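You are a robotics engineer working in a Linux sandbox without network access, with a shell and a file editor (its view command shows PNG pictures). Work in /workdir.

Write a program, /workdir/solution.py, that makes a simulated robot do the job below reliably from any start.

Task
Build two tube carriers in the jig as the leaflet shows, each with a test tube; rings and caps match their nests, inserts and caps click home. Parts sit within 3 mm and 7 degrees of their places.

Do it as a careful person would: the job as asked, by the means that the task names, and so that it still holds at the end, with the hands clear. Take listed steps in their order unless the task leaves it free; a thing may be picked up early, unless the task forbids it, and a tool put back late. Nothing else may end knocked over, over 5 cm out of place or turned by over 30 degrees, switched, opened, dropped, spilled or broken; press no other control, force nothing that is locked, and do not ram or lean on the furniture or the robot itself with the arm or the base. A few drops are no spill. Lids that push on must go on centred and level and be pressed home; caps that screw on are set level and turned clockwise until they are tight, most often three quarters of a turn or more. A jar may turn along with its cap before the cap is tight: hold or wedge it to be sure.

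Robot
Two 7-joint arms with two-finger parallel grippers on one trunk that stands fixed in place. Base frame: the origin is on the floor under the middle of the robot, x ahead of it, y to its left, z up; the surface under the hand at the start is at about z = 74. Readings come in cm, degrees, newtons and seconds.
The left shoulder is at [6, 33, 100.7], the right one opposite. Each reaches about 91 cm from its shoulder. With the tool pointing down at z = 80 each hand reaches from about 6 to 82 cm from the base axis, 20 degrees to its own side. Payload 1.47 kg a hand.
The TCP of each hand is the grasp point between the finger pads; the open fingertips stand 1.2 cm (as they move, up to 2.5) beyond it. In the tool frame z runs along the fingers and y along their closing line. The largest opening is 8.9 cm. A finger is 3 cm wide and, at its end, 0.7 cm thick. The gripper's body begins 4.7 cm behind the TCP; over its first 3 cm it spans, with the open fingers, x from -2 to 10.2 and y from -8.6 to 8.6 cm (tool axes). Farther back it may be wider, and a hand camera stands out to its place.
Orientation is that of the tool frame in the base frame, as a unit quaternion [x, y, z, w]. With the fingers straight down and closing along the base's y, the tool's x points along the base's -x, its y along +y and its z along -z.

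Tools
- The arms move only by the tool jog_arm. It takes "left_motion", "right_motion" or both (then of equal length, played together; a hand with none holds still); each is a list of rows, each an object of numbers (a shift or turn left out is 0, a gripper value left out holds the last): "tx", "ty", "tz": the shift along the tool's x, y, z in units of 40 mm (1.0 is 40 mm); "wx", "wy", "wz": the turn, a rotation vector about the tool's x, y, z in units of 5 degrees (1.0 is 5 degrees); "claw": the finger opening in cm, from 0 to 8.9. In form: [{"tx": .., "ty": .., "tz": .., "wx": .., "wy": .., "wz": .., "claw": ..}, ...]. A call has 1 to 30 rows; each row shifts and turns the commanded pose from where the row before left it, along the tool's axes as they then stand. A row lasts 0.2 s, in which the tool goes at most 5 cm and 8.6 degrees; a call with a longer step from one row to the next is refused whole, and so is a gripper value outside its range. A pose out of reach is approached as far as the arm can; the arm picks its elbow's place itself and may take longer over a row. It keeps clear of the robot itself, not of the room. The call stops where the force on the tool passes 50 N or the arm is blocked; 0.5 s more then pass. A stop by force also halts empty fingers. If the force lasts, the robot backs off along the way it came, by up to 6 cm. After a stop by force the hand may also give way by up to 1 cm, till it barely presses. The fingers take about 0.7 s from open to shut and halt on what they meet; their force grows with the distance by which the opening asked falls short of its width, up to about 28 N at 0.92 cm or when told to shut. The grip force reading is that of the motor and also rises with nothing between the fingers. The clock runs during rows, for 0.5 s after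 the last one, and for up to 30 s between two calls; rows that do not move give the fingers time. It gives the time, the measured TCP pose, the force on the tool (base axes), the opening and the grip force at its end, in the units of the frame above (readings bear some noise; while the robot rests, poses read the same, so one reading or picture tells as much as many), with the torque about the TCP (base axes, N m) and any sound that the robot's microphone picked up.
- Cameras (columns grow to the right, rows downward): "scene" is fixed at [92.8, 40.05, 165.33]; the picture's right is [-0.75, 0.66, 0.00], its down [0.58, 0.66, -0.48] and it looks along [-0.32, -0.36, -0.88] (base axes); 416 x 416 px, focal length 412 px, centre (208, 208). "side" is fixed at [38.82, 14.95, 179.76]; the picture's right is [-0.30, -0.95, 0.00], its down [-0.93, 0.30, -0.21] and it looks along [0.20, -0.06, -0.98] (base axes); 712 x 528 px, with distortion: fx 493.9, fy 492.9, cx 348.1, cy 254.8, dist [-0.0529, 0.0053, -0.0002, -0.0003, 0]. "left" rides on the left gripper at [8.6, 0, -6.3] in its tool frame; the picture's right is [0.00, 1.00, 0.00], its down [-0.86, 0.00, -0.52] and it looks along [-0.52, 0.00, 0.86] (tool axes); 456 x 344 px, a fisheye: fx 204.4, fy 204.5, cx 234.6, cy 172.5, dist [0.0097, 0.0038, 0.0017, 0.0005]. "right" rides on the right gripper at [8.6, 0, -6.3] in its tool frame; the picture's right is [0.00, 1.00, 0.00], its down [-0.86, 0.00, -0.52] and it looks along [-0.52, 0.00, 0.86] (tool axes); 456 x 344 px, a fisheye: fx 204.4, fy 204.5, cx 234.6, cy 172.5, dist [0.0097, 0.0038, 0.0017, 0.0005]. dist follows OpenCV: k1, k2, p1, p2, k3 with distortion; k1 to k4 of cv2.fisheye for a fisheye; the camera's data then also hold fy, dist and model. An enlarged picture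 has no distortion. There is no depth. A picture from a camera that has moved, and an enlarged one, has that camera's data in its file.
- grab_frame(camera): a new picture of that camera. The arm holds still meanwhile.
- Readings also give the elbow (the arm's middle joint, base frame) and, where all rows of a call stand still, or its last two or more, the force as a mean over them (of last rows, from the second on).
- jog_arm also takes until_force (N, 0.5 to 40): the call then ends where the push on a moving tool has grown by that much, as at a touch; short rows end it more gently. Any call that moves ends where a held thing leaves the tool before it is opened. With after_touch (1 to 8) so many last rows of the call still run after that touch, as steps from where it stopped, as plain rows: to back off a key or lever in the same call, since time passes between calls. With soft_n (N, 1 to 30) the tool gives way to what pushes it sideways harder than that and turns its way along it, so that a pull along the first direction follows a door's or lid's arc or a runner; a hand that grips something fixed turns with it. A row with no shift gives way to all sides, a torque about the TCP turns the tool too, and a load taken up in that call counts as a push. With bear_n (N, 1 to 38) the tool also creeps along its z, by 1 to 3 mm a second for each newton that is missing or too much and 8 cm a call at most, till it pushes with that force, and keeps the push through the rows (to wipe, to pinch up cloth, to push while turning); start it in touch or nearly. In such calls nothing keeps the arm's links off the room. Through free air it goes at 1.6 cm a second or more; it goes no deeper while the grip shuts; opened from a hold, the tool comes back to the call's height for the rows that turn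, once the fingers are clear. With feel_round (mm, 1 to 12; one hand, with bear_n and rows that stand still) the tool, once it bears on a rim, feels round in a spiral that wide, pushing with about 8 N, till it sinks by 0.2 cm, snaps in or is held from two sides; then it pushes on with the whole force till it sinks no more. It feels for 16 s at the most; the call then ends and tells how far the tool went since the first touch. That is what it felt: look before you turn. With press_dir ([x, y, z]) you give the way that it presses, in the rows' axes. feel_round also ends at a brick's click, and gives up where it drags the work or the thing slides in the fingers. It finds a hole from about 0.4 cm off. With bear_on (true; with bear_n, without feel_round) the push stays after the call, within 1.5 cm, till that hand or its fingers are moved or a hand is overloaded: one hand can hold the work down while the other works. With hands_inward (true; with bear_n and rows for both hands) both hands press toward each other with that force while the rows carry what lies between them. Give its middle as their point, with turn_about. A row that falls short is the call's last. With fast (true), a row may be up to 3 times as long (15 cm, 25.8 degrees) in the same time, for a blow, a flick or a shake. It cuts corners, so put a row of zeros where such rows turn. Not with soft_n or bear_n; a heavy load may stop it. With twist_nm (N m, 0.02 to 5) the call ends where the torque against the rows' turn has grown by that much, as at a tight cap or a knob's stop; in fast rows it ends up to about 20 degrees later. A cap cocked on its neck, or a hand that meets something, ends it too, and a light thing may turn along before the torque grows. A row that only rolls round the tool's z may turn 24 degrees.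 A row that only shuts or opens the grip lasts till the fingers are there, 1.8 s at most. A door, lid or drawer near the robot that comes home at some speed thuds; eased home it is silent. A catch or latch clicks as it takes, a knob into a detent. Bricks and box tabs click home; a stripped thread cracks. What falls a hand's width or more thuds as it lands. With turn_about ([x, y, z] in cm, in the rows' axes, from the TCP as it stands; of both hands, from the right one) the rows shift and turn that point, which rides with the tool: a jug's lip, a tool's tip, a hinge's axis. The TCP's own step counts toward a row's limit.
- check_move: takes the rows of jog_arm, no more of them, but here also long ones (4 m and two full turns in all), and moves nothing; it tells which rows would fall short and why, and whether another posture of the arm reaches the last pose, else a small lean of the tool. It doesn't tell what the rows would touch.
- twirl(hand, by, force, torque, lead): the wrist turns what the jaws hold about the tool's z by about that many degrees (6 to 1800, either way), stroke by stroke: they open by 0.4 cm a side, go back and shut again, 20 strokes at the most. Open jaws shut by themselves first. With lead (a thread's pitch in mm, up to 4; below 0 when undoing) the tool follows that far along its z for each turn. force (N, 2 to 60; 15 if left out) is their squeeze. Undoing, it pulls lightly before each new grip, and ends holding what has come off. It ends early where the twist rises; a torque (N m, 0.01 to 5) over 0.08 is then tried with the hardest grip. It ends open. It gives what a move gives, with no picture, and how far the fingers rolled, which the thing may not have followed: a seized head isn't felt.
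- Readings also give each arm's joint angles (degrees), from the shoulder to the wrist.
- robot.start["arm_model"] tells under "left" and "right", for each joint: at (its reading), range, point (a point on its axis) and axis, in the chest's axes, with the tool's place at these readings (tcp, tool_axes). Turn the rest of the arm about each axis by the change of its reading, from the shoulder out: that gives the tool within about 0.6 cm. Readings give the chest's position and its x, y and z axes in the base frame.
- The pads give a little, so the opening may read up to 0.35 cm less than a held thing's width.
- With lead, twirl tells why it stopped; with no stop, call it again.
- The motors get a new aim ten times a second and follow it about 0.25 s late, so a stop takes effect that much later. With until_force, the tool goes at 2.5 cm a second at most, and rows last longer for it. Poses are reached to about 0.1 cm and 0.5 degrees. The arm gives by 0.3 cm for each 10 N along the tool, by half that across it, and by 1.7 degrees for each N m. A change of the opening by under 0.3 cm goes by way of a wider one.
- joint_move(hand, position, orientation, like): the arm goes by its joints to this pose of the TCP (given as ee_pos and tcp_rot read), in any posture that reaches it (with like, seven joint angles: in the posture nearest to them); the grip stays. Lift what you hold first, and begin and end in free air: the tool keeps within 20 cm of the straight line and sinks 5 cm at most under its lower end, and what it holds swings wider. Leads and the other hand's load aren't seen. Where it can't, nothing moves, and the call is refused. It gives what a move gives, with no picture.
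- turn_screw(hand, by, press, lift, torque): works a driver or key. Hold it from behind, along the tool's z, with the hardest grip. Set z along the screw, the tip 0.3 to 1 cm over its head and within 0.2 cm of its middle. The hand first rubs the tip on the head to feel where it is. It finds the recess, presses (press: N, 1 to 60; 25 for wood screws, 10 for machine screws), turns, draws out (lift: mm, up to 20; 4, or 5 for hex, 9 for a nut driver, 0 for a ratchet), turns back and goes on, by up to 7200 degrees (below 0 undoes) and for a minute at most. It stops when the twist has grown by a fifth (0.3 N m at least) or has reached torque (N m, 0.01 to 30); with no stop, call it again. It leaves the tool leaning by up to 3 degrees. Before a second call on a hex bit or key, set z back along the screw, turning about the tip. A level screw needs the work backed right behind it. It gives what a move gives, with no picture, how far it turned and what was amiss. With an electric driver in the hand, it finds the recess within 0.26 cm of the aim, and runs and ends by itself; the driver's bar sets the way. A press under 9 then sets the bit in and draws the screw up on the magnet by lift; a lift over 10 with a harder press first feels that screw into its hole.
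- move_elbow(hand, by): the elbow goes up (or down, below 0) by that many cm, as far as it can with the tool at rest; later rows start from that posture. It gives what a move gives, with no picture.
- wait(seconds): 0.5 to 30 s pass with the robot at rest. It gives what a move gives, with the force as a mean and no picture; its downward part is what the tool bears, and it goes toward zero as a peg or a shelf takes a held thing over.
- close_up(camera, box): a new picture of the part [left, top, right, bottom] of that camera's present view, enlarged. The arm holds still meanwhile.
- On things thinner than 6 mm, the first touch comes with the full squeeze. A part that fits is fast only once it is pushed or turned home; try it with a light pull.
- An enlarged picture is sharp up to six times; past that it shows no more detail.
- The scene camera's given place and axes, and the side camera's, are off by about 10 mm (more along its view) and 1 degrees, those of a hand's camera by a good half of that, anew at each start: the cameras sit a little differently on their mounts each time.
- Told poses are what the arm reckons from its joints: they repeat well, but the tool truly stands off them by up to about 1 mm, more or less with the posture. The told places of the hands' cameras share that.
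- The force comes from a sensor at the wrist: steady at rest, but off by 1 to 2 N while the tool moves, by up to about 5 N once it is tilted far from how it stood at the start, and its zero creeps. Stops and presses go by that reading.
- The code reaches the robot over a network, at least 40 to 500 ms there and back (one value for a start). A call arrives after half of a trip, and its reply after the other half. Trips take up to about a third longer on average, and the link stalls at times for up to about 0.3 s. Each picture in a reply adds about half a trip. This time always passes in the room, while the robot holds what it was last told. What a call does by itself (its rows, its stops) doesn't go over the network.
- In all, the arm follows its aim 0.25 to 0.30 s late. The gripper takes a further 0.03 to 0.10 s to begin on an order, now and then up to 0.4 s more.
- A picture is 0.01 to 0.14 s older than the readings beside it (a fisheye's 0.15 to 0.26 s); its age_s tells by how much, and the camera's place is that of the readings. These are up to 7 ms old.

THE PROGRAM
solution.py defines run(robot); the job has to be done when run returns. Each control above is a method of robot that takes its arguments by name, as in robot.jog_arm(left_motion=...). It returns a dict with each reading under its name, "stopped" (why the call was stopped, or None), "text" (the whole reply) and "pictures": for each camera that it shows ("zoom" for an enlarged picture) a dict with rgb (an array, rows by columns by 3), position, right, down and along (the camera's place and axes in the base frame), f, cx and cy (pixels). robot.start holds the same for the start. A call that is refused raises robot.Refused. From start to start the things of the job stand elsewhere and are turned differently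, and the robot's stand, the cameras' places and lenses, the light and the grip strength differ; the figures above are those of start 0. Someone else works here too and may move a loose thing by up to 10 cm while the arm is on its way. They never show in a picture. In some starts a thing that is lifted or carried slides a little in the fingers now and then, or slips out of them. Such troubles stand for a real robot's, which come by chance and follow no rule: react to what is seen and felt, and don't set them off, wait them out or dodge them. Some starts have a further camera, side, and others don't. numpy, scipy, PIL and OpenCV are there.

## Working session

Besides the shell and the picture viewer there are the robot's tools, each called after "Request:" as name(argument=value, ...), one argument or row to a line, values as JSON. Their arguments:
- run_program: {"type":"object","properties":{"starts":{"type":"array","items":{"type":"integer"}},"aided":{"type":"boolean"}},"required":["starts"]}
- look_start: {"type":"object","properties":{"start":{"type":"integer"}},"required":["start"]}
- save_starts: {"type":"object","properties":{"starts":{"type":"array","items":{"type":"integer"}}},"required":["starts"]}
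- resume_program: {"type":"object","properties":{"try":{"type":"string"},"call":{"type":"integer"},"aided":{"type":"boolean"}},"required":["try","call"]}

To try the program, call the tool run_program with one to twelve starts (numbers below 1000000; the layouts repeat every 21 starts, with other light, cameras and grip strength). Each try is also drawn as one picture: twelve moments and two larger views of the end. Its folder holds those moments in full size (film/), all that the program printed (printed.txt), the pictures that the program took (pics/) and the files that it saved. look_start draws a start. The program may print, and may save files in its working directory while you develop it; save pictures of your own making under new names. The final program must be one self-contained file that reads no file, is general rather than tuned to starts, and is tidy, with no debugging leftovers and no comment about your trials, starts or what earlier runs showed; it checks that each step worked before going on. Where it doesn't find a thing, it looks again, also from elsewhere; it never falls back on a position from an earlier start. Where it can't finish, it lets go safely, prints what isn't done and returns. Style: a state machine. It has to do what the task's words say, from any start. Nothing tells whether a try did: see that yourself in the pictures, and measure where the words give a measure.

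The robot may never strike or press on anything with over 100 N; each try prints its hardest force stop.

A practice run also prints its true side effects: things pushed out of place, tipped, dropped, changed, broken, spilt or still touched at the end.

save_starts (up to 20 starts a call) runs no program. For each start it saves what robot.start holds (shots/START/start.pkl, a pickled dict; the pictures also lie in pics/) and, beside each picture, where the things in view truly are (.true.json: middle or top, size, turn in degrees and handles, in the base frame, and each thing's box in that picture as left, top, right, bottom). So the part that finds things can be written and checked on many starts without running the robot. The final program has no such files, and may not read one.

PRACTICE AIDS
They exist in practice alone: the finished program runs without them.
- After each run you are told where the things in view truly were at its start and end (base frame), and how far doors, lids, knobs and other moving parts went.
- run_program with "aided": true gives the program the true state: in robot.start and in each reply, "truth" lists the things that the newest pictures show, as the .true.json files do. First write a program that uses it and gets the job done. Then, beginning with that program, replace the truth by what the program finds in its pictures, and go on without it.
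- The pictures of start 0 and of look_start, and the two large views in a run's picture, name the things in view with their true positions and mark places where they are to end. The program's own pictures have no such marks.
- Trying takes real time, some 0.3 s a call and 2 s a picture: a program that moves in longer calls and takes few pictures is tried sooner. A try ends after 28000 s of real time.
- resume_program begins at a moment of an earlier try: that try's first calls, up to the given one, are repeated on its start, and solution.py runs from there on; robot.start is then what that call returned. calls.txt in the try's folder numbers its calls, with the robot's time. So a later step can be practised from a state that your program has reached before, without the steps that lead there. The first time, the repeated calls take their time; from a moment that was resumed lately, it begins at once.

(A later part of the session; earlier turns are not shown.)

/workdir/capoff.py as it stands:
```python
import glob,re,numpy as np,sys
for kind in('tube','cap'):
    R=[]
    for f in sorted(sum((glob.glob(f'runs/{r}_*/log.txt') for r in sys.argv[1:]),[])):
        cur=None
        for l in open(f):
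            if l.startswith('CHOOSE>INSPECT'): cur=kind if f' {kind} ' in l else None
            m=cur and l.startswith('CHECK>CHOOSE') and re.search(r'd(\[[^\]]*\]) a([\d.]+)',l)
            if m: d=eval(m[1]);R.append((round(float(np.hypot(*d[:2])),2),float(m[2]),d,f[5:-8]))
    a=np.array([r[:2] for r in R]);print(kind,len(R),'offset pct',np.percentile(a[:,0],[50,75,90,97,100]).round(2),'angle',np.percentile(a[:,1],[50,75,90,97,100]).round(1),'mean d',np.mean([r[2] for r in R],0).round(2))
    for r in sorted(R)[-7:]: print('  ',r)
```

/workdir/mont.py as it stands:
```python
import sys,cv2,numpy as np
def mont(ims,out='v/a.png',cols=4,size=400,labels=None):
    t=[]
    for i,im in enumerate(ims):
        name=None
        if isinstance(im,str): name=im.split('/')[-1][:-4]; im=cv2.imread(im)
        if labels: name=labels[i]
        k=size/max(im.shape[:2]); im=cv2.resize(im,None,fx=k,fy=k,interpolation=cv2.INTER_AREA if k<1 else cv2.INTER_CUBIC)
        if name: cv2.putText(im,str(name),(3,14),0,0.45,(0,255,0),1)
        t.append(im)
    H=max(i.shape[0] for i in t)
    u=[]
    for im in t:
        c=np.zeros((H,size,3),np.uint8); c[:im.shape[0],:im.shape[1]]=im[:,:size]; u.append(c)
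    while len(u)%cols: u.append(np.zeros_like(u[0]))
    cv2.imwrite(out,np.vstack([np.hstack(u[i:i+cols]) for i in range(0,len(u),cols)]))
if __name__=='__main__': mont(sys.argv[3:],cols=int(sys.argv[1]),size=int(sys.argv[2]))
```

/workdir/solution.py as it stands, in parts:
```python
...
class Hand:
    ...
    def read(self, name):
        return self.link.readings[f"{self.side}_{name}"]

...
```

Request:
run_program(
  starts=[53,54,55,56,78,58,59,60,61,62,65,69],
)

```text
start 53: the program ran to its end; ended at 591 s after 244 calls; force stops 0; side effects: none; picture: runs/024_start53/film.png
truly, at the start (base frame, cm): carrier jig middle [67.5, 2.0, 75.0], turned -90.0 degrees; carrier foot middle [72.4, 45.1, 74.9], turned -81.0 degrees; ballast ring middle [76.7, -3.0, 74.4], turned -164.0 degrees; carrier body middle [52.7, 15.6, 75.8], turned 17.0 degrees; marker ring middle [47.4, -13.2, 74.5], turned -95.0 degrees; empty test tube middle [50.5, 1.6, 77.8], turned -92.0 degrees; carrier foot middle [69.5, 18.7, 75.3], turned 32.0 degrees; ballast ring middle [59.9, 22.5, 74.8], turned -11.0 degrees; carrier body middle [84.5, 35.3, 75.8], turned -125.0 degrees; marker ring middle [60.3, -18.8, 74.9], turned 162.0 degrees; empty test tube middle [90.1, -30.2, 77.8], turned 151.0 degrees; carrier insert middle [70.4, -13.0, 76.2], turned 26.0 degrees; test tube cap middle [63.5, -34.6, 74.8], turned 40.0 degrees; carrier insert middle [46.7, -20.0, 75.8], turned -92.0 degrees; test tube cap middle [62.0, -8.6, 74.8], turned 153.0 degrees; carrier parts tray middle [67.5, 24.5, 74.5], turned -90.0 degrees
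truly, at the end (base frame, cm): carrier jig middle [67.5, 2.0, 75.0], turned -90.0 degrees; carrier foot middle [67.7, 6.0, 76.5], turned -115.0 degrees; ballast ring middle [67.7, -1.9, 77.0], turned -161.0 degrees; carrier body middle [67.7, -1.9, 78.4], turned -5.0 degrees; marker ring middle [67.8, 6.0, 77.1], turned -60.0 degrees; empty test tube middle [67.8, -1.9, 81.5], turned -103.0 degrees; carrier foot middle [67.7, -1.9, 76.5], turned 3.0 degrees; ballast ring middle [67.8, 6.0, 77.0], turned -33.0 degrees; carrier body middle [67.8, 6.0, 78.4], turned -150.0 degrees; marker ring middle [67.7, -1.9, 77.1], turned -178.0 degrees; empty test tube middle [67.8, 5.9, 81.5], turned -175.0 degrees; carrier insert middle [67.7, -1.9, 79.2], turned 34.0 degrees; test tube cap middle [67.8, 5.9, 85.0], turned 130.0 degrees; carrier insert middle [67.7, 6.0, 79.2], turned -62.0 degrees; test tube cap middle [67.8, -1.9, 85.0], turned 86.0 degrees; carrier parts tray middle [67.5, 24.5, 74.5], turned -90.0 degrees
Both carriers are built.

start 54: the program ran to its end; ended at 585 s after 232 calls; force stops 0; side effects: none; picture: runs/024_start54/film.png
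truly, at the start (base frame, cm): carrier jig middle [49.4, 1.5, 75.0], turned -9.0 degrees; carrier foot middle [43.4, 13.3, 74.9], turned -32.0 degrees; ballast ring middle [69.6, 37.9, 74.4], turned -132.0 degrees; carrier body middle [53.7, 18.8, 76.2], turned -81.0 degrees; marker ring middle [46.5, -13.8, 74.5], turned -23.0 degrees; empty test tube middle [61.1, -23.5, 78.2], turned -76.0 degrees; carrier foot middle [65.9, -10.1, 74.9], turned 173.0 degrees; ballast ring middle [62.7, -1.3, 74.4], turned 168.0 degrees; carrier body middle [55.3, 44.5, 75.8], turned 171.0 degrees; marker ring middle [63.6, -39.2, 74.5], turned -28.0 degrees; empty test tube middle [43.0, -33.5, 77.8], turned 17.0 degrees; carrier insert middle [68.4, 1.6, 75.8], turned 173.0 degrees; test tube cap middle [55.4, -14.1, 74.8], turned 22.0 degrees; carrier insert middle [53.6, -22.9, 76.2], turned -144.0 degrees; test tube cap middle [64.1, -33.1, 75.2], turned 130.0 degrees; carrier parts tray middle [57.5, 19.5, 74.5], turned -90.0 degrees
truly, at the end (base frame, cm): carrier jig middle [49.4, 1.5, 75.0], turned -9.0 degrees; carrier foot middle [45.5, 2.4, 76.5], turned -41.0 degrees; ballast ring middle [53.5, 1.1, 77.0], turned -170.0 degrees; carrier body middle [45.5, 2.4, 78.4], turned -86.0 degrees; marker ring middle [45.5, 2.5, 77.1], turned -22.0 degrees; empty test tube middle [45.5, 2.4, 81.5], turned -43.0 degrees; carrier foot middle [53.4, 1.1, 76.5], turned -161.0 degrees; ballast ring middle [45.5, 2.4, 77.0], turned 180.0 degrees; carrier body middle [53.5, 1.1, 78.4], turned 116.0 degrees; marker ring middle [53.5, 1.1, 77.1], turned 94.0 degrees; empty test tube middle [53.4, 1.1, 81.5], turned 57.0 degrees; carrier insert middle [53.4, 1.1, 79.2], turned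 178.0 degrees; test tube cap middle [45.5, 2.4, 85.0], turned -27.0 degrees; carrier insert middle [45.5, 2.4, 79.2], turned -114.0 degrees; test tube cap middle [53.4, 1.1, 85.0], turned 155.0 degrees; ring and tube tray middle [57.5, -25.5, 75.4], turned -90.0 degrees
Both carriers are built.

start 55: the program ran to its end; ended at 579 s after 240 calls; force stops 0; side effects: none; picture: runs/024_start55/film.png
truly, at the start (base frame, cm): carrier jig middle [57.5, -8.0, 75.0], turned -90.0 degrees; carrier foot middle [42.6, 21.3, 74.9], turned 61.0 degrees; ballast ring middle [56.7, 14.2, 74.8], turned -90.0 degrees; carrier body middle [36.3, 17.6, 75.8], turned 7.0 degrees; marker ring middle [51.7, -33.0, 74.9], turned -76.0 degrees; empty test tube middle [40.1, -25.9, 77.8], turned -167.0 degrees; carrier foot middle [54.3, 22.7, 75.3], turned -24.0 degrees; ballast ring middle [53.3, 28.8, 74.4], turned -7.0 degrees; carrier body middle [40.0, -1.8, 75.8], turned 59.0 degrees; marker ring middle [44.6, -25.7, 74.5], turned 171.0 degrees; empty test tube middle [56.7, -40.1, 78.2], turned 41.0 degrees; carrier insert middle [42.9, -19.0, 75.8], turned 108.0 degrees; test tube cap middle [60.0, -37.2, 75.2], turned 3.0 degrees; carrier insert middle [43.3, -41.3, 75.8], turned -175.0 degrees; test tube cap middle [48.7, -7.9, 74.8], turned -158.0 degrees; ring and tube tray middle [57.5, -30.5, 75.4], turned -90.0 degrees
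truly, at the end (base frame, cm): carrier jig middle [57.5, -8.0, 75.0], turned -90.0 degrees; carrier foot middle [57.8, -4.0, 76.5], turned 46.0 degrees; ballast ring middle [57.7, -4.0, 77.0], turned -107.0 degrees; carrier body middle [57.8, -12.0, 78.4], turned -7.0 degrees; marker ring middle [57.7, -4.0, 77.1], turned -37.0 degrees; empty test tube middle [57.8, -12.0, 81.5], turned -136.0 degrees; carrier foot middle [57.8, -12.0, 76.5], turned 26.0 degrees; ballast ring middle [57.8, -12.0, 77.0], turned 36.0 degrees; carrier body middle [57.7, -4.0, 78.4], turned 45.0 degrees; marker ring middle [57.8, -12.0, 77.1], turned -169.0 degrees; empty test tube middle [57.8, -4.0, 81.5], turned 79.0 degrees; carrier insert middle [57.8, -12.0, 79.2], turned 121.0 degrees; test tube cap middle [57.8, -4.0, 85.0], turned 41.0 degrees; carrier insert middle [57.8, -4.0, 79.2], turned -149.0 degrees; test tube cap middle [57.8, -12.0, 85.0], turned -137.0 degrees; ring and tube tray middle [57.5, -30.5, 75.4], turned -90.0 degrees
Both carriers are built.

start 56: the program ran to its end; ended at 565 s after 221 calls; force stops 0; side effects: none; picture: runs/024_start56/film.png
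truly, at the start (base frame, cm): carrier jig middle [66.3, -10.4, 75.0], turned 96.0 degrees; carrier foot middle [60.6, 31.0, 74.9], turned -178.0 degrees; ballast ring middle [42.2, -8.5, 74.4], turned 16.0 degrees; carrier body middle [73.6, 26.1, 75.8], turned 16.0 degrees; marker ring middle [77.5, -43.0, 74.5], turned -138.0 degrees; empty test tube middle [41.3, 0.9, 77.8], turned 141.0 degrees; carrier foot middle [50.8, 15.5, 74.9], turned 140.0 degrees; ballast ring middle [57.7, -16.5, 74.4], turned 140.0 degrees; carrier body middle [80.2, 36.4, 75.8], turned -4.0 degrees; marker ring middle [46.1, 3.1, 74.5], turned -13.0 degrees; empty test tube middle [63.4, -33.5, 78.2], turned -90.0 degrees; carrier insert middle [69.6, -37.8, 76.2], turned 138.0 degrees; test tube cap middle [72.9, -33.6, 74.8], turned 164.0 degrees; carrier insert middle [56.6, -36.6, 76.2], turned -81.0 degrees; test tube cap middle [64.8, -38.5, 75.2], turned 179.0 degrees; carrier parts tray middle [62.5, 14.5, 74.5], turned -90.0 degrees
truly, at the end (base frame, cm): carrier jig middle [66.3, -10.4, 75.0], turned 96.0 degrees; carrier foot middle [65.8, -6.4, 76.5], turned 150.0 degrees; ballast ring middle [66.6, -14.4, 77.0], turned 1.0 degrees; carrier body middle [66.6, -14.4, 78.4], turned -55.0 degrees; marker ring middle [66.6, -14.4, 77.1], turned -113.0 degrees; empty test tube middle [65.9, -6.4, 81.5], turned 122.0 degrees; carrier foot middle [66.5, -14.4, 76.5], turned 149.0 degrees; ballast ring middle [65.7, -6.4, 77.0], turned 76.0 degrees; carrier body middle [65.7, -6.4, 78.4], turned -40.0 degrees; marker ring middle [65.8, -6.4, 77.1], turned -21.0 degrees; empty test tube middle [66.5, -14.3, 81.5], turned -73.0 degrees; carrier insert middle [65.8,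 -6.4, 79.2], turned 176.0 degrees; test tube cap middle [66.5, -14.3, 85.0], turned -180.0 degrees; carrier insert middle [66.5, -14.4, 79.2], turned -51.0 degrees; test tube cap middle [65.9, -6.4, 85.0], turned 169.0 degrees; ring and tube tray middle [62.5, -30.5, 75.4], turned -90.0 degrees
Both carriers are built.

start 78: the program ran to its end; ended at 630 s after 234 calls; force stops 0; side effects: none; picture: runs/024_start78/film.png
truly, at the start (base frame, cm): carrier jig middle [52.3, -6.1, 75.0], turned -177.0 degrees; carrier foot middle [54.7, 33.6, 74.9], turned 52.0 degrees; ballast ring middle [34.2, 7.3, 74.4], turned 22.0 degrees; carrier body middle [50.6, 12.7, 76.2], turned -113.0 degrees; marker ring middle [41.7, -40.1, 74.5], turned -151.0 degrees; empty test tube middle [48.9, -18.1, 78.2], turned 41.0 degrees; carrier foot middle [59.1, 26.1, 75.3], turned 104.0 degrees; ballast ring middle [46.5, 27.3, 74.4], turned 161.0 degrees; carrier body middle [55.5, 19.2, 76.2], turned -26.0 degrees; marker ring middle [57.4, -39.4, 74.5], turned -66.0 degrees; empty test tube middle [57.4, -29.6, 78.2], turned 76.0 degrees; carrier insert middle [41.0, -22.5, 75.8], turned -178.0 degrees; test tube cap middle [63.2, -12.2, 74.8], turned 0.0 degrees; carrier insert middle [54.7, -18.7, 76.2], turned 145.0 degrees; test tube cap middle [68.4, -20.5, 74.8], turned 62.0 degrees; ring and tube tray middle [57.5, -25.5, 75.4], turned -90.0 degrees
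truly, at the end (base frame, cm): carrier jig middle [52.3, -6.1, 75.0], turned -177.0 degrees; carrier foot middle [56.4, -6.1, 76.5], turned 14.0 degrees; ballast ring middle [56.4, -6.1, 77.0], turned -5.0 degrees; carrier body middle [48.3, -6.5, 78.4], turned -151.0 degrees; marker ring middle [56.4, -6.1, 77.1], turned -112.0 degrees; empty test tube middle [48.4, -6.5, 81.5], turned 48.0 degrees; carrier foot middle [48.3, -6.5, 76.5], turned 58.0 degrees; ballast ring middle [48.3, -6.5, 77.0], turned 117.0 degrees; carrier body middle [56.4, -6.0, 78.4], turned -49.0 degrees; marker ring middle [48.4, -6.5, 77.1], turned 53.0 degrees; empty test tube middle [56.5, -6.0, 81.5], turned 99.0 degrees; carrier insert middle [48.3, -6.5, 79.2], turned -162.0 degrees; test tube cap middle [56.5, -6.0, 85.0], turned -81.0 degrees; carrier insert middle [56.4, -6.1, 79.2], turned 154.0 degrees; test tube cap middle [48.4, -6.5, 85.0], turned 93.0 degrees; ring and tube tray middle [57.5, -25.5, 75.4], turned -90.0 degrees
Both carriers are built.

start 58: the program ran to its end; ended at 674 s after 257 calls; force stops 0; side effects: none; picture: runs/024_start58/film.png
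truly, at the start (base frame, cm): carrier jig middle [54.7, -3.4, 75.0], turned 57.0 degrees; carrier foot middle [59.8, 46.5, 74.9], turned 110.0 degrees; ballast ring middle [66.6, -2.2, 74.4], turned 121.0 degrees; carrier body middle [37.7, 22.5, 75.8], turned 73.0 degrees; marker ring middle [42.4, -18.8, 74.5], turned -163.0 degrees; empty test tube middle [42.0, 4.7, 77.8], turned -149.0 degrees; carrier foot middle [45.2, 33.5, 74.9], turned 82.0 degrees; ballast ring middle [49.6, 27.3, 74.8], turned 80.0 degrees; carrier body middle [75.9, 39.0, 75.8], turned 59.0 degrees; marker ring middle [48.4, -39.9, 74.5], turned 177.0 degrees; empty test tube middle [43.9, -32.4, 77.8], turned 117.0 degrees; carrier insert middle [54.7, -40.8, 75.8], turned -143.0 degrees; test tube cap middle [62.8, -30.5, 75.2], turned -60.0 degrees; carrier insert middle [75.5, -30.1, 75.8], turned -46.0 degrees; test tube cap middle [50.4, -20.5, 75.2], turned -126.0 degrees; carrier parts tray middle [57.5, 19.5, 74.5], turned -90.0 degrees
truly, at the end (base frame, cm): carrier jig middle [54.7, -3.4, 75.0], turned 57.0 degrees; carrier foot middle [56.7, 0.1, 76.5], turned 63.0 degrees; ballast ring middle [56.8, 0.1, 77.0], turned 97.0 degrees; carrier body middle [56.8, 0.1, 78.4], turned 47.0 degrees; marker ring middle [52.5, -6.6, 77.1], turned -153.0 degrees; empty test tube middle [52.5, -6.7, 81.5], turned -150.0 degrees; carrier foot middle [52.4, -6.7, 76.5], turned 52.0 degrees; ballast ring middle [52.5, -6.6, 77.0], turned 23.0 degrees; carrier body middle [52.5, -6.7, 78.4], turned 14.0 degrees; marker ring middle [56.8, 0.1, 77.1], turned 159.0 degrees; empty test tube middle [56.7, 0.1, 81.5], turned 149.0 degrees; carrier insert middle [56.7, 0.1, 79.2],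 turned -101.0 degrees; test tube cap middle [52.5, -6.7, 85.0], turned -41.0 degrees; carrier insert middle [52.4, -6.7, 79.2], turned -18.0 degrees; test tube cap middle [56.7, 0.1, 85.0], turned -87.0 degrees; ring and tube tray middle [57.5, -25.5, 75.4], turned -90.0 degrees
Both carriers are built.

start 59: the program ran to its end; ended at 531 s after 237 calls; force stops 0; side effects: none; picture: runs/024_start59/film.png
truly, at the start (base frame, cm): carrier jig middle [66.5, 0.6, 75.0], turned -88.0 degrees; carrier foot middle [75.4, 39.7, 74.9], turned 173.0 degrees; ballast ring middle [66.6, 26.2, 74.8], turned -35.0 degrees; carrier body middle [56.1, 17.7, 76.2], turned 35.0 degrees; marker ring middle [85.2, -25.5, 74.5], turned -138.0 degrees; empty test tube middle [52.3, -15.3, 77.8], turned 171.0 degrees; carrier foot middle [47.9, 11.2, 74.9], turned 158.0 degrees; ballast ring middle [42.4, 10.3, 74.4], turned -102.0 degrees; carrier body middle [60.6, 29.5, 76.2], turned -149.0 degrees; marker ring middle [45.3, 2.5, 74.5], turned 74.0 degrees; empty test tube middle [64.8, -17.1, 78.2], turned 47.0 degrees; carrier insert middle [39.7, -4.9, 75.8], turned -33.0 degrees; test tube cap middle [50.4, -40.1, 74.8], turned 127.0 degrees; carrier insert middle [66.5, -35.8, 75.8], turned 22.0 degrees; test tube cap middle [63.8, -23.2, 75.2], turned 120.0 degrees; ring and tube tray middle [62.5, -20.5, 75.4], turned -90.0 degrees
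truly, at the end (base frame, cm): carrier jig middle [66.5, 0.6, 75.0], turned -88.0 degrees; carrier foot middle [66.9, -3.4, 76.5], turned 137.0 degrees; ballast ring middle [66.9, -3.3, 77.0], turned -60.0 degrees; carrier body middle [66.9, -3.4, 78.4], turned 16.0 degrees; marker ring middle [66.6, 4.7, 77.1], turned -112.0 degrees; empty test tube middle [66.6, 4.7, 81.5], turned -168.0 degrees; carrier foot middle [66.6, 4.7, 76.5], turned 160.0 degrees; ballast ring middle [66.6, 4.7, 77.0], turned -97.0 degrees; carrier body middle [66.6, 4.7, 78.4], turned -171.0 degrees; marker ring middle [66.9, -3.4, 77.1], turned 81.0 degrees; empty test tube middle [67.0, -3.4, 81.5], turned 57.0 degrees; carrier insert middle [66.6, 4.7, 79.2], turned -10.0 degrees; test tube cap middle [66.6, 4.7, 85.0], turned -169.0 degrees; carrier insert middle [66.9, -3.4, 79.2], turned 51.0 degrees; test tube cap middle [67.0, -3.4, 85.0], turned 149.0 degrees; carrier parts tray middle [62.5, 24.5, 74.5], turned -90.0 degrees
Both carriers are built.

start 60: the program ran to its end; ended at 530 s after 229 calls; force stops 0; side effects: none; picture: runs/024_start60/film.png
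truly, at the start (base frame, cm): carrier jig middle [62.5, -3.0, 75.0], turned -90.0 degrees; carrier foot middle [71.3, 3.5, 74.9], turned -50.0 degrees; ballast ring middle [60.4, 22.2, 74.8], turned -117.0 degrees; carrier body middle [70.0, 12.7, 76.2], turned 145.0 degrees; marker ring middle [73.4, -8.0, 74.5], turned -177.0 degrees; empty test tube middle [52.3, -25.0, 77.8], turned -95.0 degrees; carrier foot middle [64.9, 44.7, 74.9], turned 30.0 degrees; ballast ring middle [63.7, 37.9, 74.4], turned -157.0 degrees; carrier body middle [54.1, 1.7, 75.8], turned -174.0 degrees; marker ring middle [72.0, -42.0, 74.5], turned -77.0 degrees; empty test tube middle [38.2, -19.9, 77.8], turned 179.0 degrees; carrier insert middle [63.7, -31.0, 76.2], turned 117.0 degrees; test tube cap middle [72.8, -2.9, 74.8], turned 61.0 degrees; carrier insert middle [40.9, -24.0, 75.8], turned 90.0 degrees; test tube cap middle [72.1, -27.9, 75.2], turned -106.0 degrees; carrier parts tray middle [62.5, 19.5, 74.5], turned -90.0 degrees
truly, at the end (base frame, cm): carrier jig middle [62.5, -3.0, 75.0], turned -90.0 degrees; carrier foot middle [62.8, 1.0, 76.5], turned -67.0 degrees; ballast ring middle [62.8, 1.1, 77.0], turned -117.0 degrees; carrier body middle [62.8, -7.0, 78.4], turned 128.0 degrees; marker ring middle [62.8, 1.1, 77.1], turned 162.0 degrees; empty test tube middle [62.8, 1.1, 81.5], turned -77.0 degrees; carrier foot middle [62.7, -7.0, 76.5], turned -19.0 degrees; ballast ring middle [62.7, -7.0, 77.0], turned 161.0 degrees; carrier body middle [62.7, 1.1, 78.4], turned 166.0 degrees; marker ring middle [62.8, -7.1, 77.1], turned -45.0 degrees; empty test tube middle [62.8, -6.9, 81.5], turned -157.0 degrees; carrier insert middle [62.7, -7.0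, 79.2], turned 120.0 degrees; test tube cap middle [62.8, 1.1, 85.0], turned 66.0 degrees; carrier insert middle [62.8, 1.0, 79.2], turned 118.0 degrees; test tube cap middle [62.8, -6.9, 85.0], turned -86.0 degrees; ring and tube tray middle [63.9, -24.7, 75.4], turned -85.0 degrees
Both carriers are built.

start 61: the program ran to its end; ended at 640 s after 264 calls; force stops 0; side effects: none; picture: runs/024_start61/film.png
truly, at the start (base frame, cm): carrier jig middle [57.5, -3.0, 75.0], turned -90.0 degrees; carrier foot middle [36.8, 26.4, 74.9], turned 128.0 degrees; ballast ring middle [48.3, 5.7, 74.4], turned 97.0 degrees; carrier body middle [36.1, 12.7, 75.8], turned -123.0 degrees; marker ring middle [37.0, -38.3, 74.5], turned 21.0 degrees; empty test tube middle [81.7, -31.3, 77.8], turned -81.0 degrees; carrier foot middle [70.0, 38.4, 74.9], turned 108.0 degrees; ballast ring middle [65.5, -4.0, 74.4], turned -149.0 degrees; carrier body middle [52.7, 22.2, 76.2], turned 132.0 degrees; marker ring middle [72.1, -38.7, 74.5], turned -116.0 degrees; empty test tube middle [65.3, -26.3, 78.2], turned 36.0 degrees; carrier insert middle [59.4, -37.2, 75.8], turned 22.0 degrees; test tube cap middle [61.6, -45.0, 74.8], turned 1.0 degrees; carrier insert middle [39.8, -16.0, 75.8], turned -163.0 degrees; test tube cap middle [66.9, 2.1, 74.8], turned 44.0 degrees; ring and tube tray middle [57.5, -25.5, 75.4], turned -90.0 degrees
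truly, at the end (base frame, cm): carrier jig middle [57.5, -3.0, 75.0], turned -90.0 degrees; carrier foot middle [57.7, -7.0, 76.5], turned 85.0 degrees; ballast ring middle [57.8, 1.0, 77.0], turned 57.0 degrees; carrier body middle [57.8, -7.0, 78.4], turned -152.0 degrees; marker ring middle [57.8, 1.0, 77.1], turned 65.0 degrees; empty test tube middle [57.8, -6.9, 81.5], turned -55.0 degrees; carrier foot middle [57.7, 1.0, 76.5], turned 73.0 degrees; ballast ring middle [57.8, -6.9, 77.0], turned 51.0 degrees; carrier body middle [57.8, 1.0, 78.4], turned 115.0 degrees; marker ring middle [57.8, -7.0, 77.1], turned -84.0 degrees; empty test tube middle [57.8, 1.0, 81.5], turned 62.0 degrees; carrier insert middle [57.7, -7.0, 79.2], turned 24.0 degrees; test tube cap middle [57.8, 1.0, 85.0], turned 48.0 degrees; carrier insert middle [57.7, 1.0, 79.2], turned -156.0 degrees; test tube cap middle [57.8, -6.9, 85.0], turned 52.0 degrees; ring and tube tray middle [57.5, -25.5, 75.4], turned -90.0 degrees
Both carriers are built.

start 62: the program ran to its end; ended at 530 s after 223 calls; force stops 0; side effects: none; picture: runs/024_start62/film.png
truly, at the start (base frame, cm): carrier jig middle [59.2, -14.5, 75.0], turned 0.0 degrees; carrier foot middle [58.6, -2.0, 74.9], turned 147.0 degrees; ballast ring middle [70.5, 0.5, 74.4], turned -150.0 degrees; carrier body middle [65.2, 0.4, 75.8], turned -178.0 degrees; marker ring middle [63.6, -35.5, 74.9], turned 101.0 degrees; empty test tube middle [55.3, -37.0, 78.2], turned -55.0 degrees; carrier foot middle [47.3, 16.7, 74.9], turned -99.0 degrees; ballast ring middle [41.3, 18.0, 74.4], turned -55.0 degrees; carrier body middle [48.5, 0.1, 75.8], turned 140.0 degrees; marker ring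 middle [76.1, -45.5, 74.5], turned 153.0 degrees; empty test tube middle [69.6, -9.6, 77.8], turned -6.0 degrees; carrier insert middle [42.4, -29.4, 75.8], turned 60.0 degrees; test tube cap middle [57.3, -43.2, 74.8], turned 1.0 degrees; carrier insert middle [71.6, -16.1, 75.8], turned -174.0 degrees; test tube cap middle [73.4, -24.9, 74.8], turned -179.0 degrees; ring and tube tray middle [62.5, -30.5, 75.4], turned -90.0 degrees
truly, at the end (base frame, cm): carrier jig middle [59.2, -14.5, 75.0], turned 0.0 degrees; carrier foot middle [63.3, -14.3, 76.5], turned 136.0 degrees; ballast ring middle [63.3, -14.2, 77.0], turned -141.0 degrees; carrier body middle [63.2, -14.2, 78.4], turned 121.0 degrees; marker ring middle [55.2, -14.4, 77.1], turned 134.0 degrees; empty test tube middle [55.1, -14.3, 81.5], turned -31.0 degrees; carrier foot middle [55.2, -14.3, 76.5], turned -122.0 degrees; ballast ring middle [55.2, -14.4, 77.0], turned -87.0 degrees; carrier body middle [55.2, -14.4, 78.4], turned 123.0 degrees; marker ring middle [63.3, -14.2, 77.1], turned -178.0 degrees; empty test tube middle [63.3, -14.3, 81.5], turned -5.0 degrees; carrier insert middle [55.2, -14.3, 79.2], turned 75.0 degrees; test tube cap middle [55.1, -14.3, 85.0], turned 102.0 degrees; carrier insert middle [63.3, -14.3, 79.2], turned 151.0 degrees; test tube cap middle [63.3, -14.3, 85.0], turned -158.0 degrees; ring and tube tray middle [62.5, -30.5, 75.4], turned -90.0 degrees
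Both carriers are built.

start 65: the program ran to its end; ended at 514 s after 226 calls; force stops 0; side effects: none; picture: runs/024_start65/film.png
truly, at the start (base frame, cm): carrier jig middle [61.7, -3.4, 75.0], turned 120.0 degrees; carrier foot middle [58.4, 41.0, 74.9], turned 49.0 degrees; ballast ring middle [61.3, 16.5, 74.8], turned 78.0 degrees; carrier body middle [33.3, 15.4, 75.8], turned -125.0 degrees; marker ring middle [53.0, -23.2, 74.9], turned -1.0 degrees; empty test tube middle [47.4, -15.6, 77.8], turned -154.0 degrees; carrier foot middle [56.2, 27.6, 75.3], turned 3.0 degrees; ballast ring middle [51.6, 12.4, 74.8], turned 121.0 degrees; carrier body middle [39.9, 33.0, 75.8], turned -110.0 degrees; marker ring middle [42.1, 7.1, 74.5], turned -158.0 degrees; empty test tube middle [70.8, -38.8, 77.8], turned 37.0 degrees; carrier insert middle [52.7, -17.6, 76.2], turned -64.0 degrees; test tube cap middle [43.8, -34.5, 74.8], turned 168.0 degrees; carrier insert middle [64.7, -28.8, 76.2], turned 153.0 degrees; test tube cap middle [73.3, -34.6, 74.8], turned 38.0 degrees; ring and tube tray middle [57.5, -25.5, 75.4], turned -90.0 degrees
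truly, at the end (base frame, cm): carrier jig middle [61.7, -3.4, 75.0], turned 120.0 degrees; carrier foot middle [59.5, 0.0, 76.5], turned 8.0 degrees; ballast ring middle [59.5, 0.0, 77.0], turned 65.0 degrees; carrier body middle [63.6, -6.9, 78.4], turned -128.0 degrees; marker ring middle [63.6, -6.9, 77.1], turned -30.0 degrees; empty test tube middle [59.4, -0.1, 81.5], turned -145.0 degrees; carrier foot middle [63.6, -6.9, 76.5], turned 53.0 degrees; ballast ring middle [63.6, -6.9, 77.0], turned 101.0 degrees; carrier body middle [59.5, 0.0, 78.4], turned -141.0 degrees; marker ring middle [59.6, -0.1, 77.1], turned -154.0 degrees; empty test tube middle [63.5, -7.0, 81.5], turned 65.0 degrees; carrier insert middle [63.6, -6.9, 79.2], turned -58.0 degrees; test tube cap middle [63.5, -7.0, 85.0], turned -167.0 degrees; carrier insert middle [59.5, 0.0, 79.2], turned 140.0 degrees; test tube cap middle [59.4, -0.1, 85.0], turned 70.0 degrees; ring and tube tray middle [57.5, -25.5, 75.4], turned -90.0 degrees
Both carriers are built.

start 69: the program ran to its end; ended at 542 s after 223 calls; force stops 0; side effects: none; picture: runs/024_start69/film.png
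truly, at the start (base frame, cm): carrier jig middle [59.4, -2.5, 75.0], turned -101.0 degrees; carrier foot middle [50.7, 20.1, 75.3], turned -105.0 degrees; ballast ring middle [68.2, -3.4, 74.4], turned 12.0 degrees; carrier body middle [44.9, 49.1, 75.8], turned -1.0 degrees; marker ring middle [48.7, 1.6, 74.5], turned 105.0 degrees; empty test tube middle [62.8, -20.6, 78.2], turned -83.0 degrees; carrier foot middle [52.5, 33.7, 74.9], turned -37.0 degrees; ballast ring middle [52.5, 26.4, 74.8], turned 135.0 degrees; carrier body middle [76.4, 31.1, 75.8], turned -167.0 degrees; marker ring middle [36.5, -23.0, 74.5], turned 147.0 degrees; empty test tube middle [71.7, -32.8, 77.8], turned -3.0 degrees; carrier insert middle [59.8, -31.0, 76.2], turned -61.0 degrees; test tube cap middle [50.3, -10.9, 74.8], turned -29.0 degrees; carrier insert middle [52.3, -17.9, 76.2], turned 60.0 degrees; test tube cap middle [49.2, -33.6, 75.2], turned -164.0 degrees; ring and tube tray middle [57.5, -25.5, 75.4], turned -90.0 degrees
truly, at the end (base frame, cm): carrier jig middle [59.4, -2.5, 75.0], turned -101.0 degrees; carrier foot middle [58.9, -6.5, 76.5], turned -78.0 degrees; ballast ring middle [58.9, -6.4, 77.0], turned 26.0 degrees; carrier body middle [58.9, -6.4, 78.4], turned -61.0 degrees; marker ring middle [60.5, 1.3, 77.1], turned 111.0 degrees; empty test tube middle [58.8, -6.5, 81.5], turned -69.0 degrees; carrier foot middle [60.4, 1.4, 76.5], turned -69.0 degrees; ballast ring middle [60.5, 1.3, 77.0], turned -167.0 degrees; carrier body middle [60.4, 1.3, 78.4], turned 165.0 degrees; marker ring middle [58.9, -6.4, 77.1], turned 172.0 degrees; empty test tube middle [60.5, 1.5, 81.5], turned 28.0 degrees; carrier insert middle [58.9, -6.5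, 79.2], turned -7.0 degrees; test tube cap middle [60.5, 1.5, 85.0], turned -53.0 degrees; carrier insert middle [60.4, 1.4, 79.2], turned 71.0 degrees; test tube cap middle [58.8, -6.5, 85.0], turned -139.0 degrees; ring and tube tray middle [57.5, -25.5, 75.4], turned -90.0 degrees
Both carriers are built.
```

```bash
cd /workdir && rm -rf src_024 && cp -r src src_024 && python3 lg.py runs/024_start* | grep -E "^==|^feel|LOOK_ROUND>|STRAIGHTEN>|PRESS>|SET_DOWN>|SEAT>CARRY|ALIGN>CARRY|left the|thud|pop|SURVEY" | cut -c1-110 | tr '\n' ';' | sed 's/==/\n/g; s/ cpu[0-9]* j3 -\?[0-9]*//g; s/  */ /g' | cut -c1-330; echo; python3 capoff.py 024 | cut -c1-140; for f in runs/024_*/log.txt; do grep -c "snap" $f; done | tr '\n' ' '; python3 mont.py 4 300 $(for d in runs/024_start*; do ls $d/o*_review_*.jpg | tail -1; done)
```

```text
 runs/024_start53; {} rel [0.14,-0.1,2.24] F [-0.0,-0.2,-0.2] w 2.68 {'heard': 'thud'};LOOK_ROUND>SEARCH t468 ;feel 0 postures 0 | FINISH>DONE t591 ;
 runs/024_start54;LOOK_ROUND>SEARCH t291 ;feel 0 postures 1 | FINISH>DONE t585 ;
 runs/024_start55;LOOK_ROUND>SEARCH t173 ;feel 0 postures 0 | FINISH>DONE t579 ;
 runs/024_start56;feel 0 postures 0 | FINISH>DONE t565 ;
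 runs/024_start58;SET_DOWN>CHOOSE t234 ;SEAT>CARRY t624 ;STRAIGHTEN>CHECK t648 ;PRESS>CHECK t659 ;feel 1 postures 1 | FINISH>DONE t674 ;
 runs/024_start59;STRAIGHTEN>CHECK t468 ;feel 0 postures 1 | FINISH>DONE t531 ;
 runs/024_start60;LOOK_ROUND>SEARCH t165 ;feel 0 postures 0 | FINISH>DONE t530 ;
 runs/024_start61; {} rel [-1.8,0.26,2.51] F [-0.2,-0.1,-0.2] w 0.0 the held thing left the tool; the commanded pose is now ;LOOK_ROUND>SEARCH t188 ;SET_DOWN>CHOOSE t284 ;LOOK_ROUND>SEARCH t309 ;feel 0 postures 2 | FINISH>DONE t640 ;
 runs/024_start62;feel 0 postures 0 | FINISH>DONE t530 ;
 runs/024_start65;feel 0 postures 0 | FINISH>DONE t514 ;
 runs/024_start69;feel 0 postures 1 | FINISH>DONE t542 ;
 runs/024_start78;feel 0 postures 0 | FINISH>DONE t630 ;

tube 24 offset pct [0.09 0.11 0.14 0.16 0.17] angle [0.4 0.6 0.8 0.9 1.2] mean d [-0.03  0.02  0.04]
   (0.11, 1.2, [0.11, 0.02, 0.05], '024_start59')
   (0.12, 0.6, [-0.1, 0.07, 0.02], '024_start69')
   (0.12, 0.7, [0.05, 0.11, 0.02], '024_start59')
   (0.13, 0.8, [0.03, -0.13, 0.04], '024_start60')
   (0.15, 0.2, [-0.15, 0.01, 0.06], '024_start54')
   (0.16, 0.5, [-0.16, 0.04, 0.07], '024_start53')
   (0.17, 0.6, [-0.16, 0.05, 0.04], '024_start55')
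cap 24 offset pct [0.09 0.13 0.16 0.17 0.18] angle [0.5 0.7 0.8 0.9 0.9] mean d [-0.01  0.01 -0.02]
   (0.13, 0.6, [0.12, 0.04, -0.03], '024_start69')
   (0.13, 0.6, [0.13, -0.02, -0.04], '024_start62')
   (0.13, 0.9, [-0.04, -0.12, -0.0], '024_start59')
   (0.16, 0.0, [-0.09, 0.13, -0.01], '024_start62')
   (0.16, 0.5, [0.05, 0.15, 0.02], '024_start58')
   (0.17, 0.5, [0.17, 0.04, -0.03], '024_start65')
   (0.18, 0.3, [-0.15, 0.1, -0.01], '024_start78')
4 4 4 4 4 4 4 4 4 4 4 4 
```

View /workdir/v/a.png

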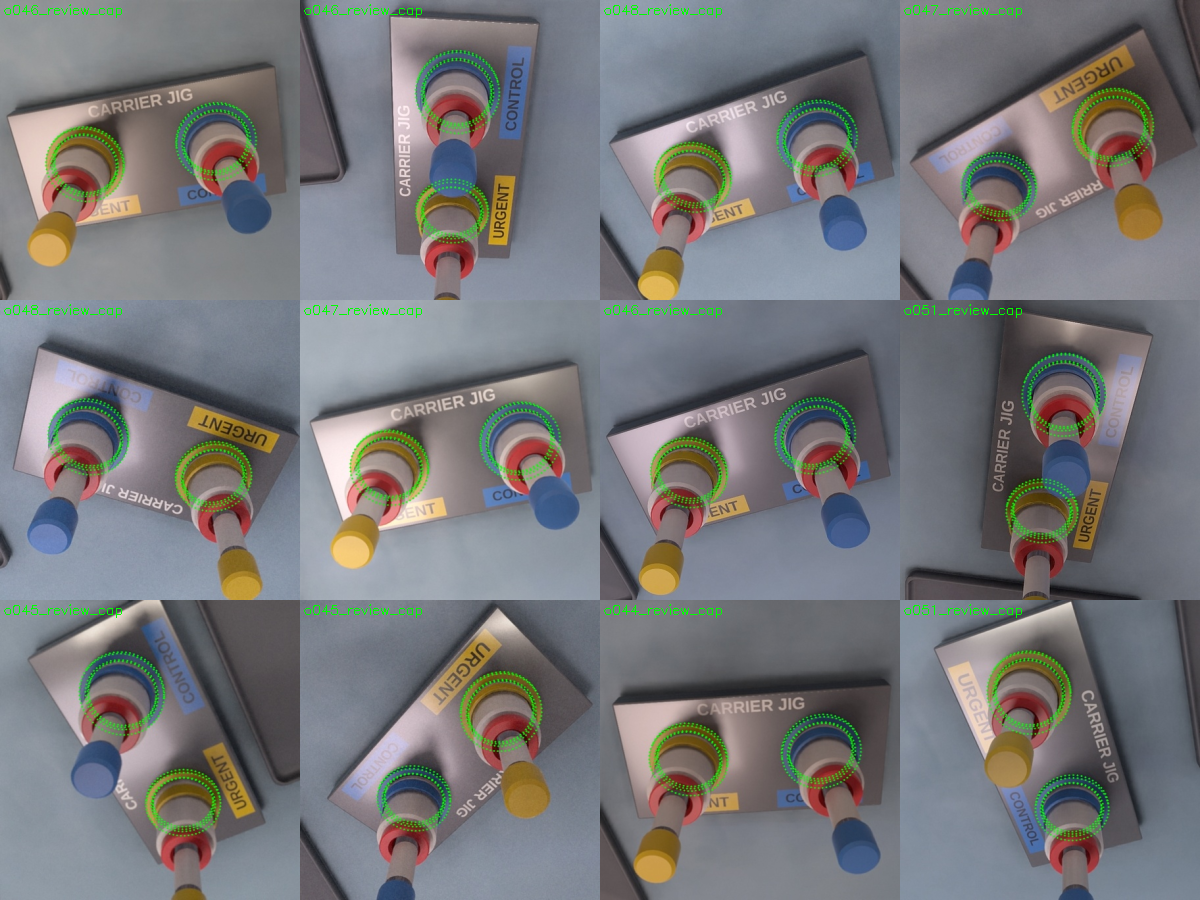

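```bash
cd /workdir && grep -B9 -A8 thud runs/024_start53/log.txt | cut -c1-170; echo; grep -B9 -A22 "^SEAT>CARRY" runs/024_start58/log.txt | cut -c1-170
```

```text
     {} rel [-0.14,0.13,0.08] F [0.5,0.0,-0.1] w 2.32  
SEAT>CHECK t441 cpu0 j3 8  
CHECK>CHOOSE t441 cpu0 j3 8 o036 q0.65 v0.9 d[-0.16,0.04,0.07] a0.5 
CHOOSE>INSPECT t441 cpu4 j3 8 yellow cap yellow right w1.7 cost 1.4 at [63.5,-34.3,74.0] ax [-0.0,0.0,1.0] tw 60 tilt -8 op 1.5 put tw -0 tilt -8 nest True 
INSPECT>GRASP t450 cpu0 j3 37 o037 q0.99 v1.0 d[0.31,0.23,-0.01] a0.0 
   flip cap q0.59 [-0.055, None] 
     {'until_force': 6} err [0.03,0.06,-0.06] F [0.1,-0.2,0.0] w 3.2  
     {} err [0.02,0.05,-0.06] F [-0.0,-0.1,0.0] w 1.67  
GRASP>CARRY t454 cpu0 j3 34  
     {} rel [0.14,-0.1,2.24] F [-0.0,-0.2,-0.2] w 2.68  {'heard': 'thud'}
CARRY>CHECK t462 cpu0 j3 29  
CHECK>LOOK_ROUND t462 cpu0 j3 29 o038 q0.07 v1.0 d[0.59,0.44,-0.12] a1.3 
LOOK_ROUND>SEARCH t468 cpu0 j3 56  
   search yellow 0 [(0.61, '[62.2,1.2,74.8]', '[0.0,0.0,1.0]'), (0.33, '[64.6,6.8,76.5]', '[0.0,-0.0,1.0]'), (0.33, '[64.4,7.9,76.5]', '[-0.0,-0.0,1.0]')]
SEARCH>CHOOSE t468 cpu2 j3 56 missing {} holders 2 
CHOOSE>REVIEW t468 cpu0 j3 56  
REVIEW>CHOOSE t477 cpu2 j3 42 o039 q0.74 v0.6 d[-0.02,0.01,0.07] a0.4 | q0.88 v0.6 d[0.02,-0.02,0.02] a0.1 | q0.76 v0.6 d[-0.02,0.0,0.0] a0.4 | q0.81 v0.6 d[0.02,-0.04,0.
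CHOOSE>INSPECT t477 cpu27 j3 42 yellow cap yellow left w1.7 cost 4.1 at [62.2,1.2,74.0] ax [0.0,0.0,1.0] tw 30 tilt 0 op 1.5 put tw -0 tilt -0 nest True 

     {'until_force': 6} err [0.09,-0.06,0.02] F [0.1,0.3,0.4] w 3.19  
     {} err [0.08,-0.05,0.02] F [-0.3,0.3,0.4] w 1.71  
GRASP>CARRY t592 cpu0 j3 39  
CARRY>ALIGN t597 cpu0 j3 47  
ALIGN>SEAT t597 cpu0 j3 47 o043 q0.87 v0.8 d[0.05,0.05,0.06] a0.2 | q0.76 v0.7 d[0.1,0.13,0.01] a0.3 
     {'until_force': 10} rel [0.1,0.12,1.46] F [-0.6,0.8,0.4] w 1.71  
     {'until_force': 7} rel [-0.02,0.08,0.99] F [-0.4,0.6,1.3] w 1.71 TOUCH6 
     {'bear_n': 10, 'feel_round': 3} rel [-0.21,0.25,0.87] F [-0.3,0.4,8.6] w 1.68  {'the right tool went since the first touch': [0.23, -0.12, -0.07], 'txt': ['the right
     {'until_force': 7} rel [-0.4,0.22,0.72] F [-0.2,0.5,2.1] w 1.65 TOUCH6 
SEAT>CARRY t624 cpu0 j3 44  
CARRY>ALIGN t627 cpu0 j3 50  
ALIGN>SEAT t627 cpu0 j3 50 o044 q0.70 v0.8 d[0.26,-0.07,-0.02] a1.9 | q0.68 v0.7 d[0.12,0.14,0.0] a0.2 
     {'until_force': 10} rel [0.15,0.14,1.49] F [-0.2,0.6,0.1] w 1.65  
     {'until_force': 7} rel [-0.0,0.14,-0.05] F [-0.2,0.8,1.9] w 1.65 TOUCH12 
     {} rel [0.11,0.04,-0.16] F [-0.1,0.8,-0.2] w 2.67  
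SEAT>CHECK t638 cpu0 j3 52  
CHECK>STRAIGHTEN t638 cpu0 j3 52 o045 q0.79 v1.0 d[0.14,0.17,0.11] a0.6 
     {'until_force': 4} err [-10.55,23.05,9.79] F [-0.1,0.2,0.3] w 2.67  
     {} err [-10.54,23.06,9.81] F [0.0,0.4,0.0] w 1.65  
     {} err [-10.67,23.25,9.8] F [-0.1,0.6,0.3] w 2.67  
STRAIGHTEN>CHECK t648 cpu0 j3 52  
CHECK>PRESS t648 cpu0 j3 52 o046 q0.81 v1.0 d[0.11,0.14,0.12] a0.5 
     {'until_force': 9} err [-11.0,21.74,10.92] F [-0.1,0.4,2.3] w 0.0 TOUCH9 {'heard': 'snap'}
     {} err [-11.08,21.71,12.82] F [-0.1,0.6,0.4] w 2.67  
PRESS>CHECK t659 cpu0 j3 55  
CHECK>CHOOSE t659 cpu0 j3 55 o047 q0.84 v1.0 d[0.05,0.15,0.02] a0.5 
CHOOSE>REVIEW t659 cpu0 j3 55  
REVIEW>CHOOSE t668 cpu2 j3 52 o048 q0.82 v0.6 d[0.02,-0.0,0.01] a0.5 | q0.76 v0.6 d[-0.02,0.01,-0.01] a0.3 | q0.73 v0.6 d[0.02,0.01,0.03] a0.4 | q0.73 v0.6 d[0.0,0.01,-0.
CHOOSE>FINISH t668 cpu0 j3 52  
FINISH>DONE t674 cpu0 j3 34  
```

```bash
cd /workdir && cat src/*.py > solution.py && python3 -c "import ast;ast.parse(open('solution.py').read());import solution;print('imports ok')" && wc -l solution.py && md5sum solution.py && grep -nE "open\(|pickle|truth|imread|imwrite|json|TODO|DEV|debug|trial|runs/|start [0-9]|time\." solution.py; echo "-- prints"; grep -n "print(" solution.py; echo "-- comments"; grep -n "#" solution.py | grep -v -- "-----" | sed 's/.*#/#/' | cut -c1-110 | tr '\n' ' '; echo; tail -22 solution.py; cp solution.py final_025.py
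```

```text
imports ok
2149 solution.py
2a3985f07acd8719bc237d2a76287fce  solution.py
-- prints
2137:            print(f"Stopped, since {self.trouble}. Not done: {', '.join(left) or 'the whole job'}.")
2139:            print("Both carriers are built.")
2143:                    print(f"The {part} in the {nest.colour} nest was pressed down, but no click was heard.")
-- comments
# a label is thin, so its rims show from within too # in the frame of the tray that has them # the colours that it comes in # the height at which the pads take it # how far the fingertips reach below that # its thickness there # the height at which they take it when it lies on its side # its height over the nest's floor when seated # how far above the seat it first meets the stack # the part that it fits onto # how far above the seat it may seem to stop when it is home # the thickness of its wall, if it may be taken by that # whether it has room to lean when it is seated # 1 if only its top is a plain face, -1 if only its underside is # how much darker than its rim the middle of the other end is at the least # in the leaflet's order # half the width of a finger # how much wider than a part the fingers open to let it go # the grasps that have failed on it # the places where it has been set down # the room that the fingers should have round it # whether it was heard to click home # qualities of fits # search widths for a fit from a rough guess # the label is seen from within # how much wider the fingers come, and the cost of that # a lying part is best taken from its top # Survey stops: the cameras' x, the left one's y, the right one's y, and the stretch of x that they picture. # Views of the jig that calibrate a camera: the wrist's twist, the tool's tilt and the distance. # picture the whole bench #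 measure the hand cameras' mounts against the nests # find the parts that are not accounted for # pick the next step of the leaflet and plan its trip # look at the part from just above # measure the held part against what it fits onto # put the part on the table, to take it in a better way # see that the released part sits in its place # push home a part that is in its place but has not clicked # stand up a tube that leans in its insert # picture the place where a part went missing # see where the jig is and that all that was put in is still there # a refused call, for one: the hands must still let go and move clear 
                self.travel(put_pose(self.held, spot + 1.5 * UP, self.hand.pose.heading, self.hand.pose.tilt))
            self.lower_and_let_go()
        for self.hand in self.hands:
            self.park()
        return State.DONE

    def report(self):
        left = [f"{kind.name} in the {nest.colour} nest" for kind, nest in self.steps_left()]
        if self.trouble:
            print(f"Stopped, since {self.trouble}. Not done: {', '.join(left) or 'the whole job'}.")
        else:
            print("Both carriers are built.")
        for nest in self.bench.nests:
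            for part in nest.parts.values():
                if part.kind.clicks and not part.clicked:
                    print(f"The {part} in the {nest.colour} nest was pressed down, but no click was heard.")


def run(robot):
    builder = Builder(robot)
    builder.run()
    builder.report()
```

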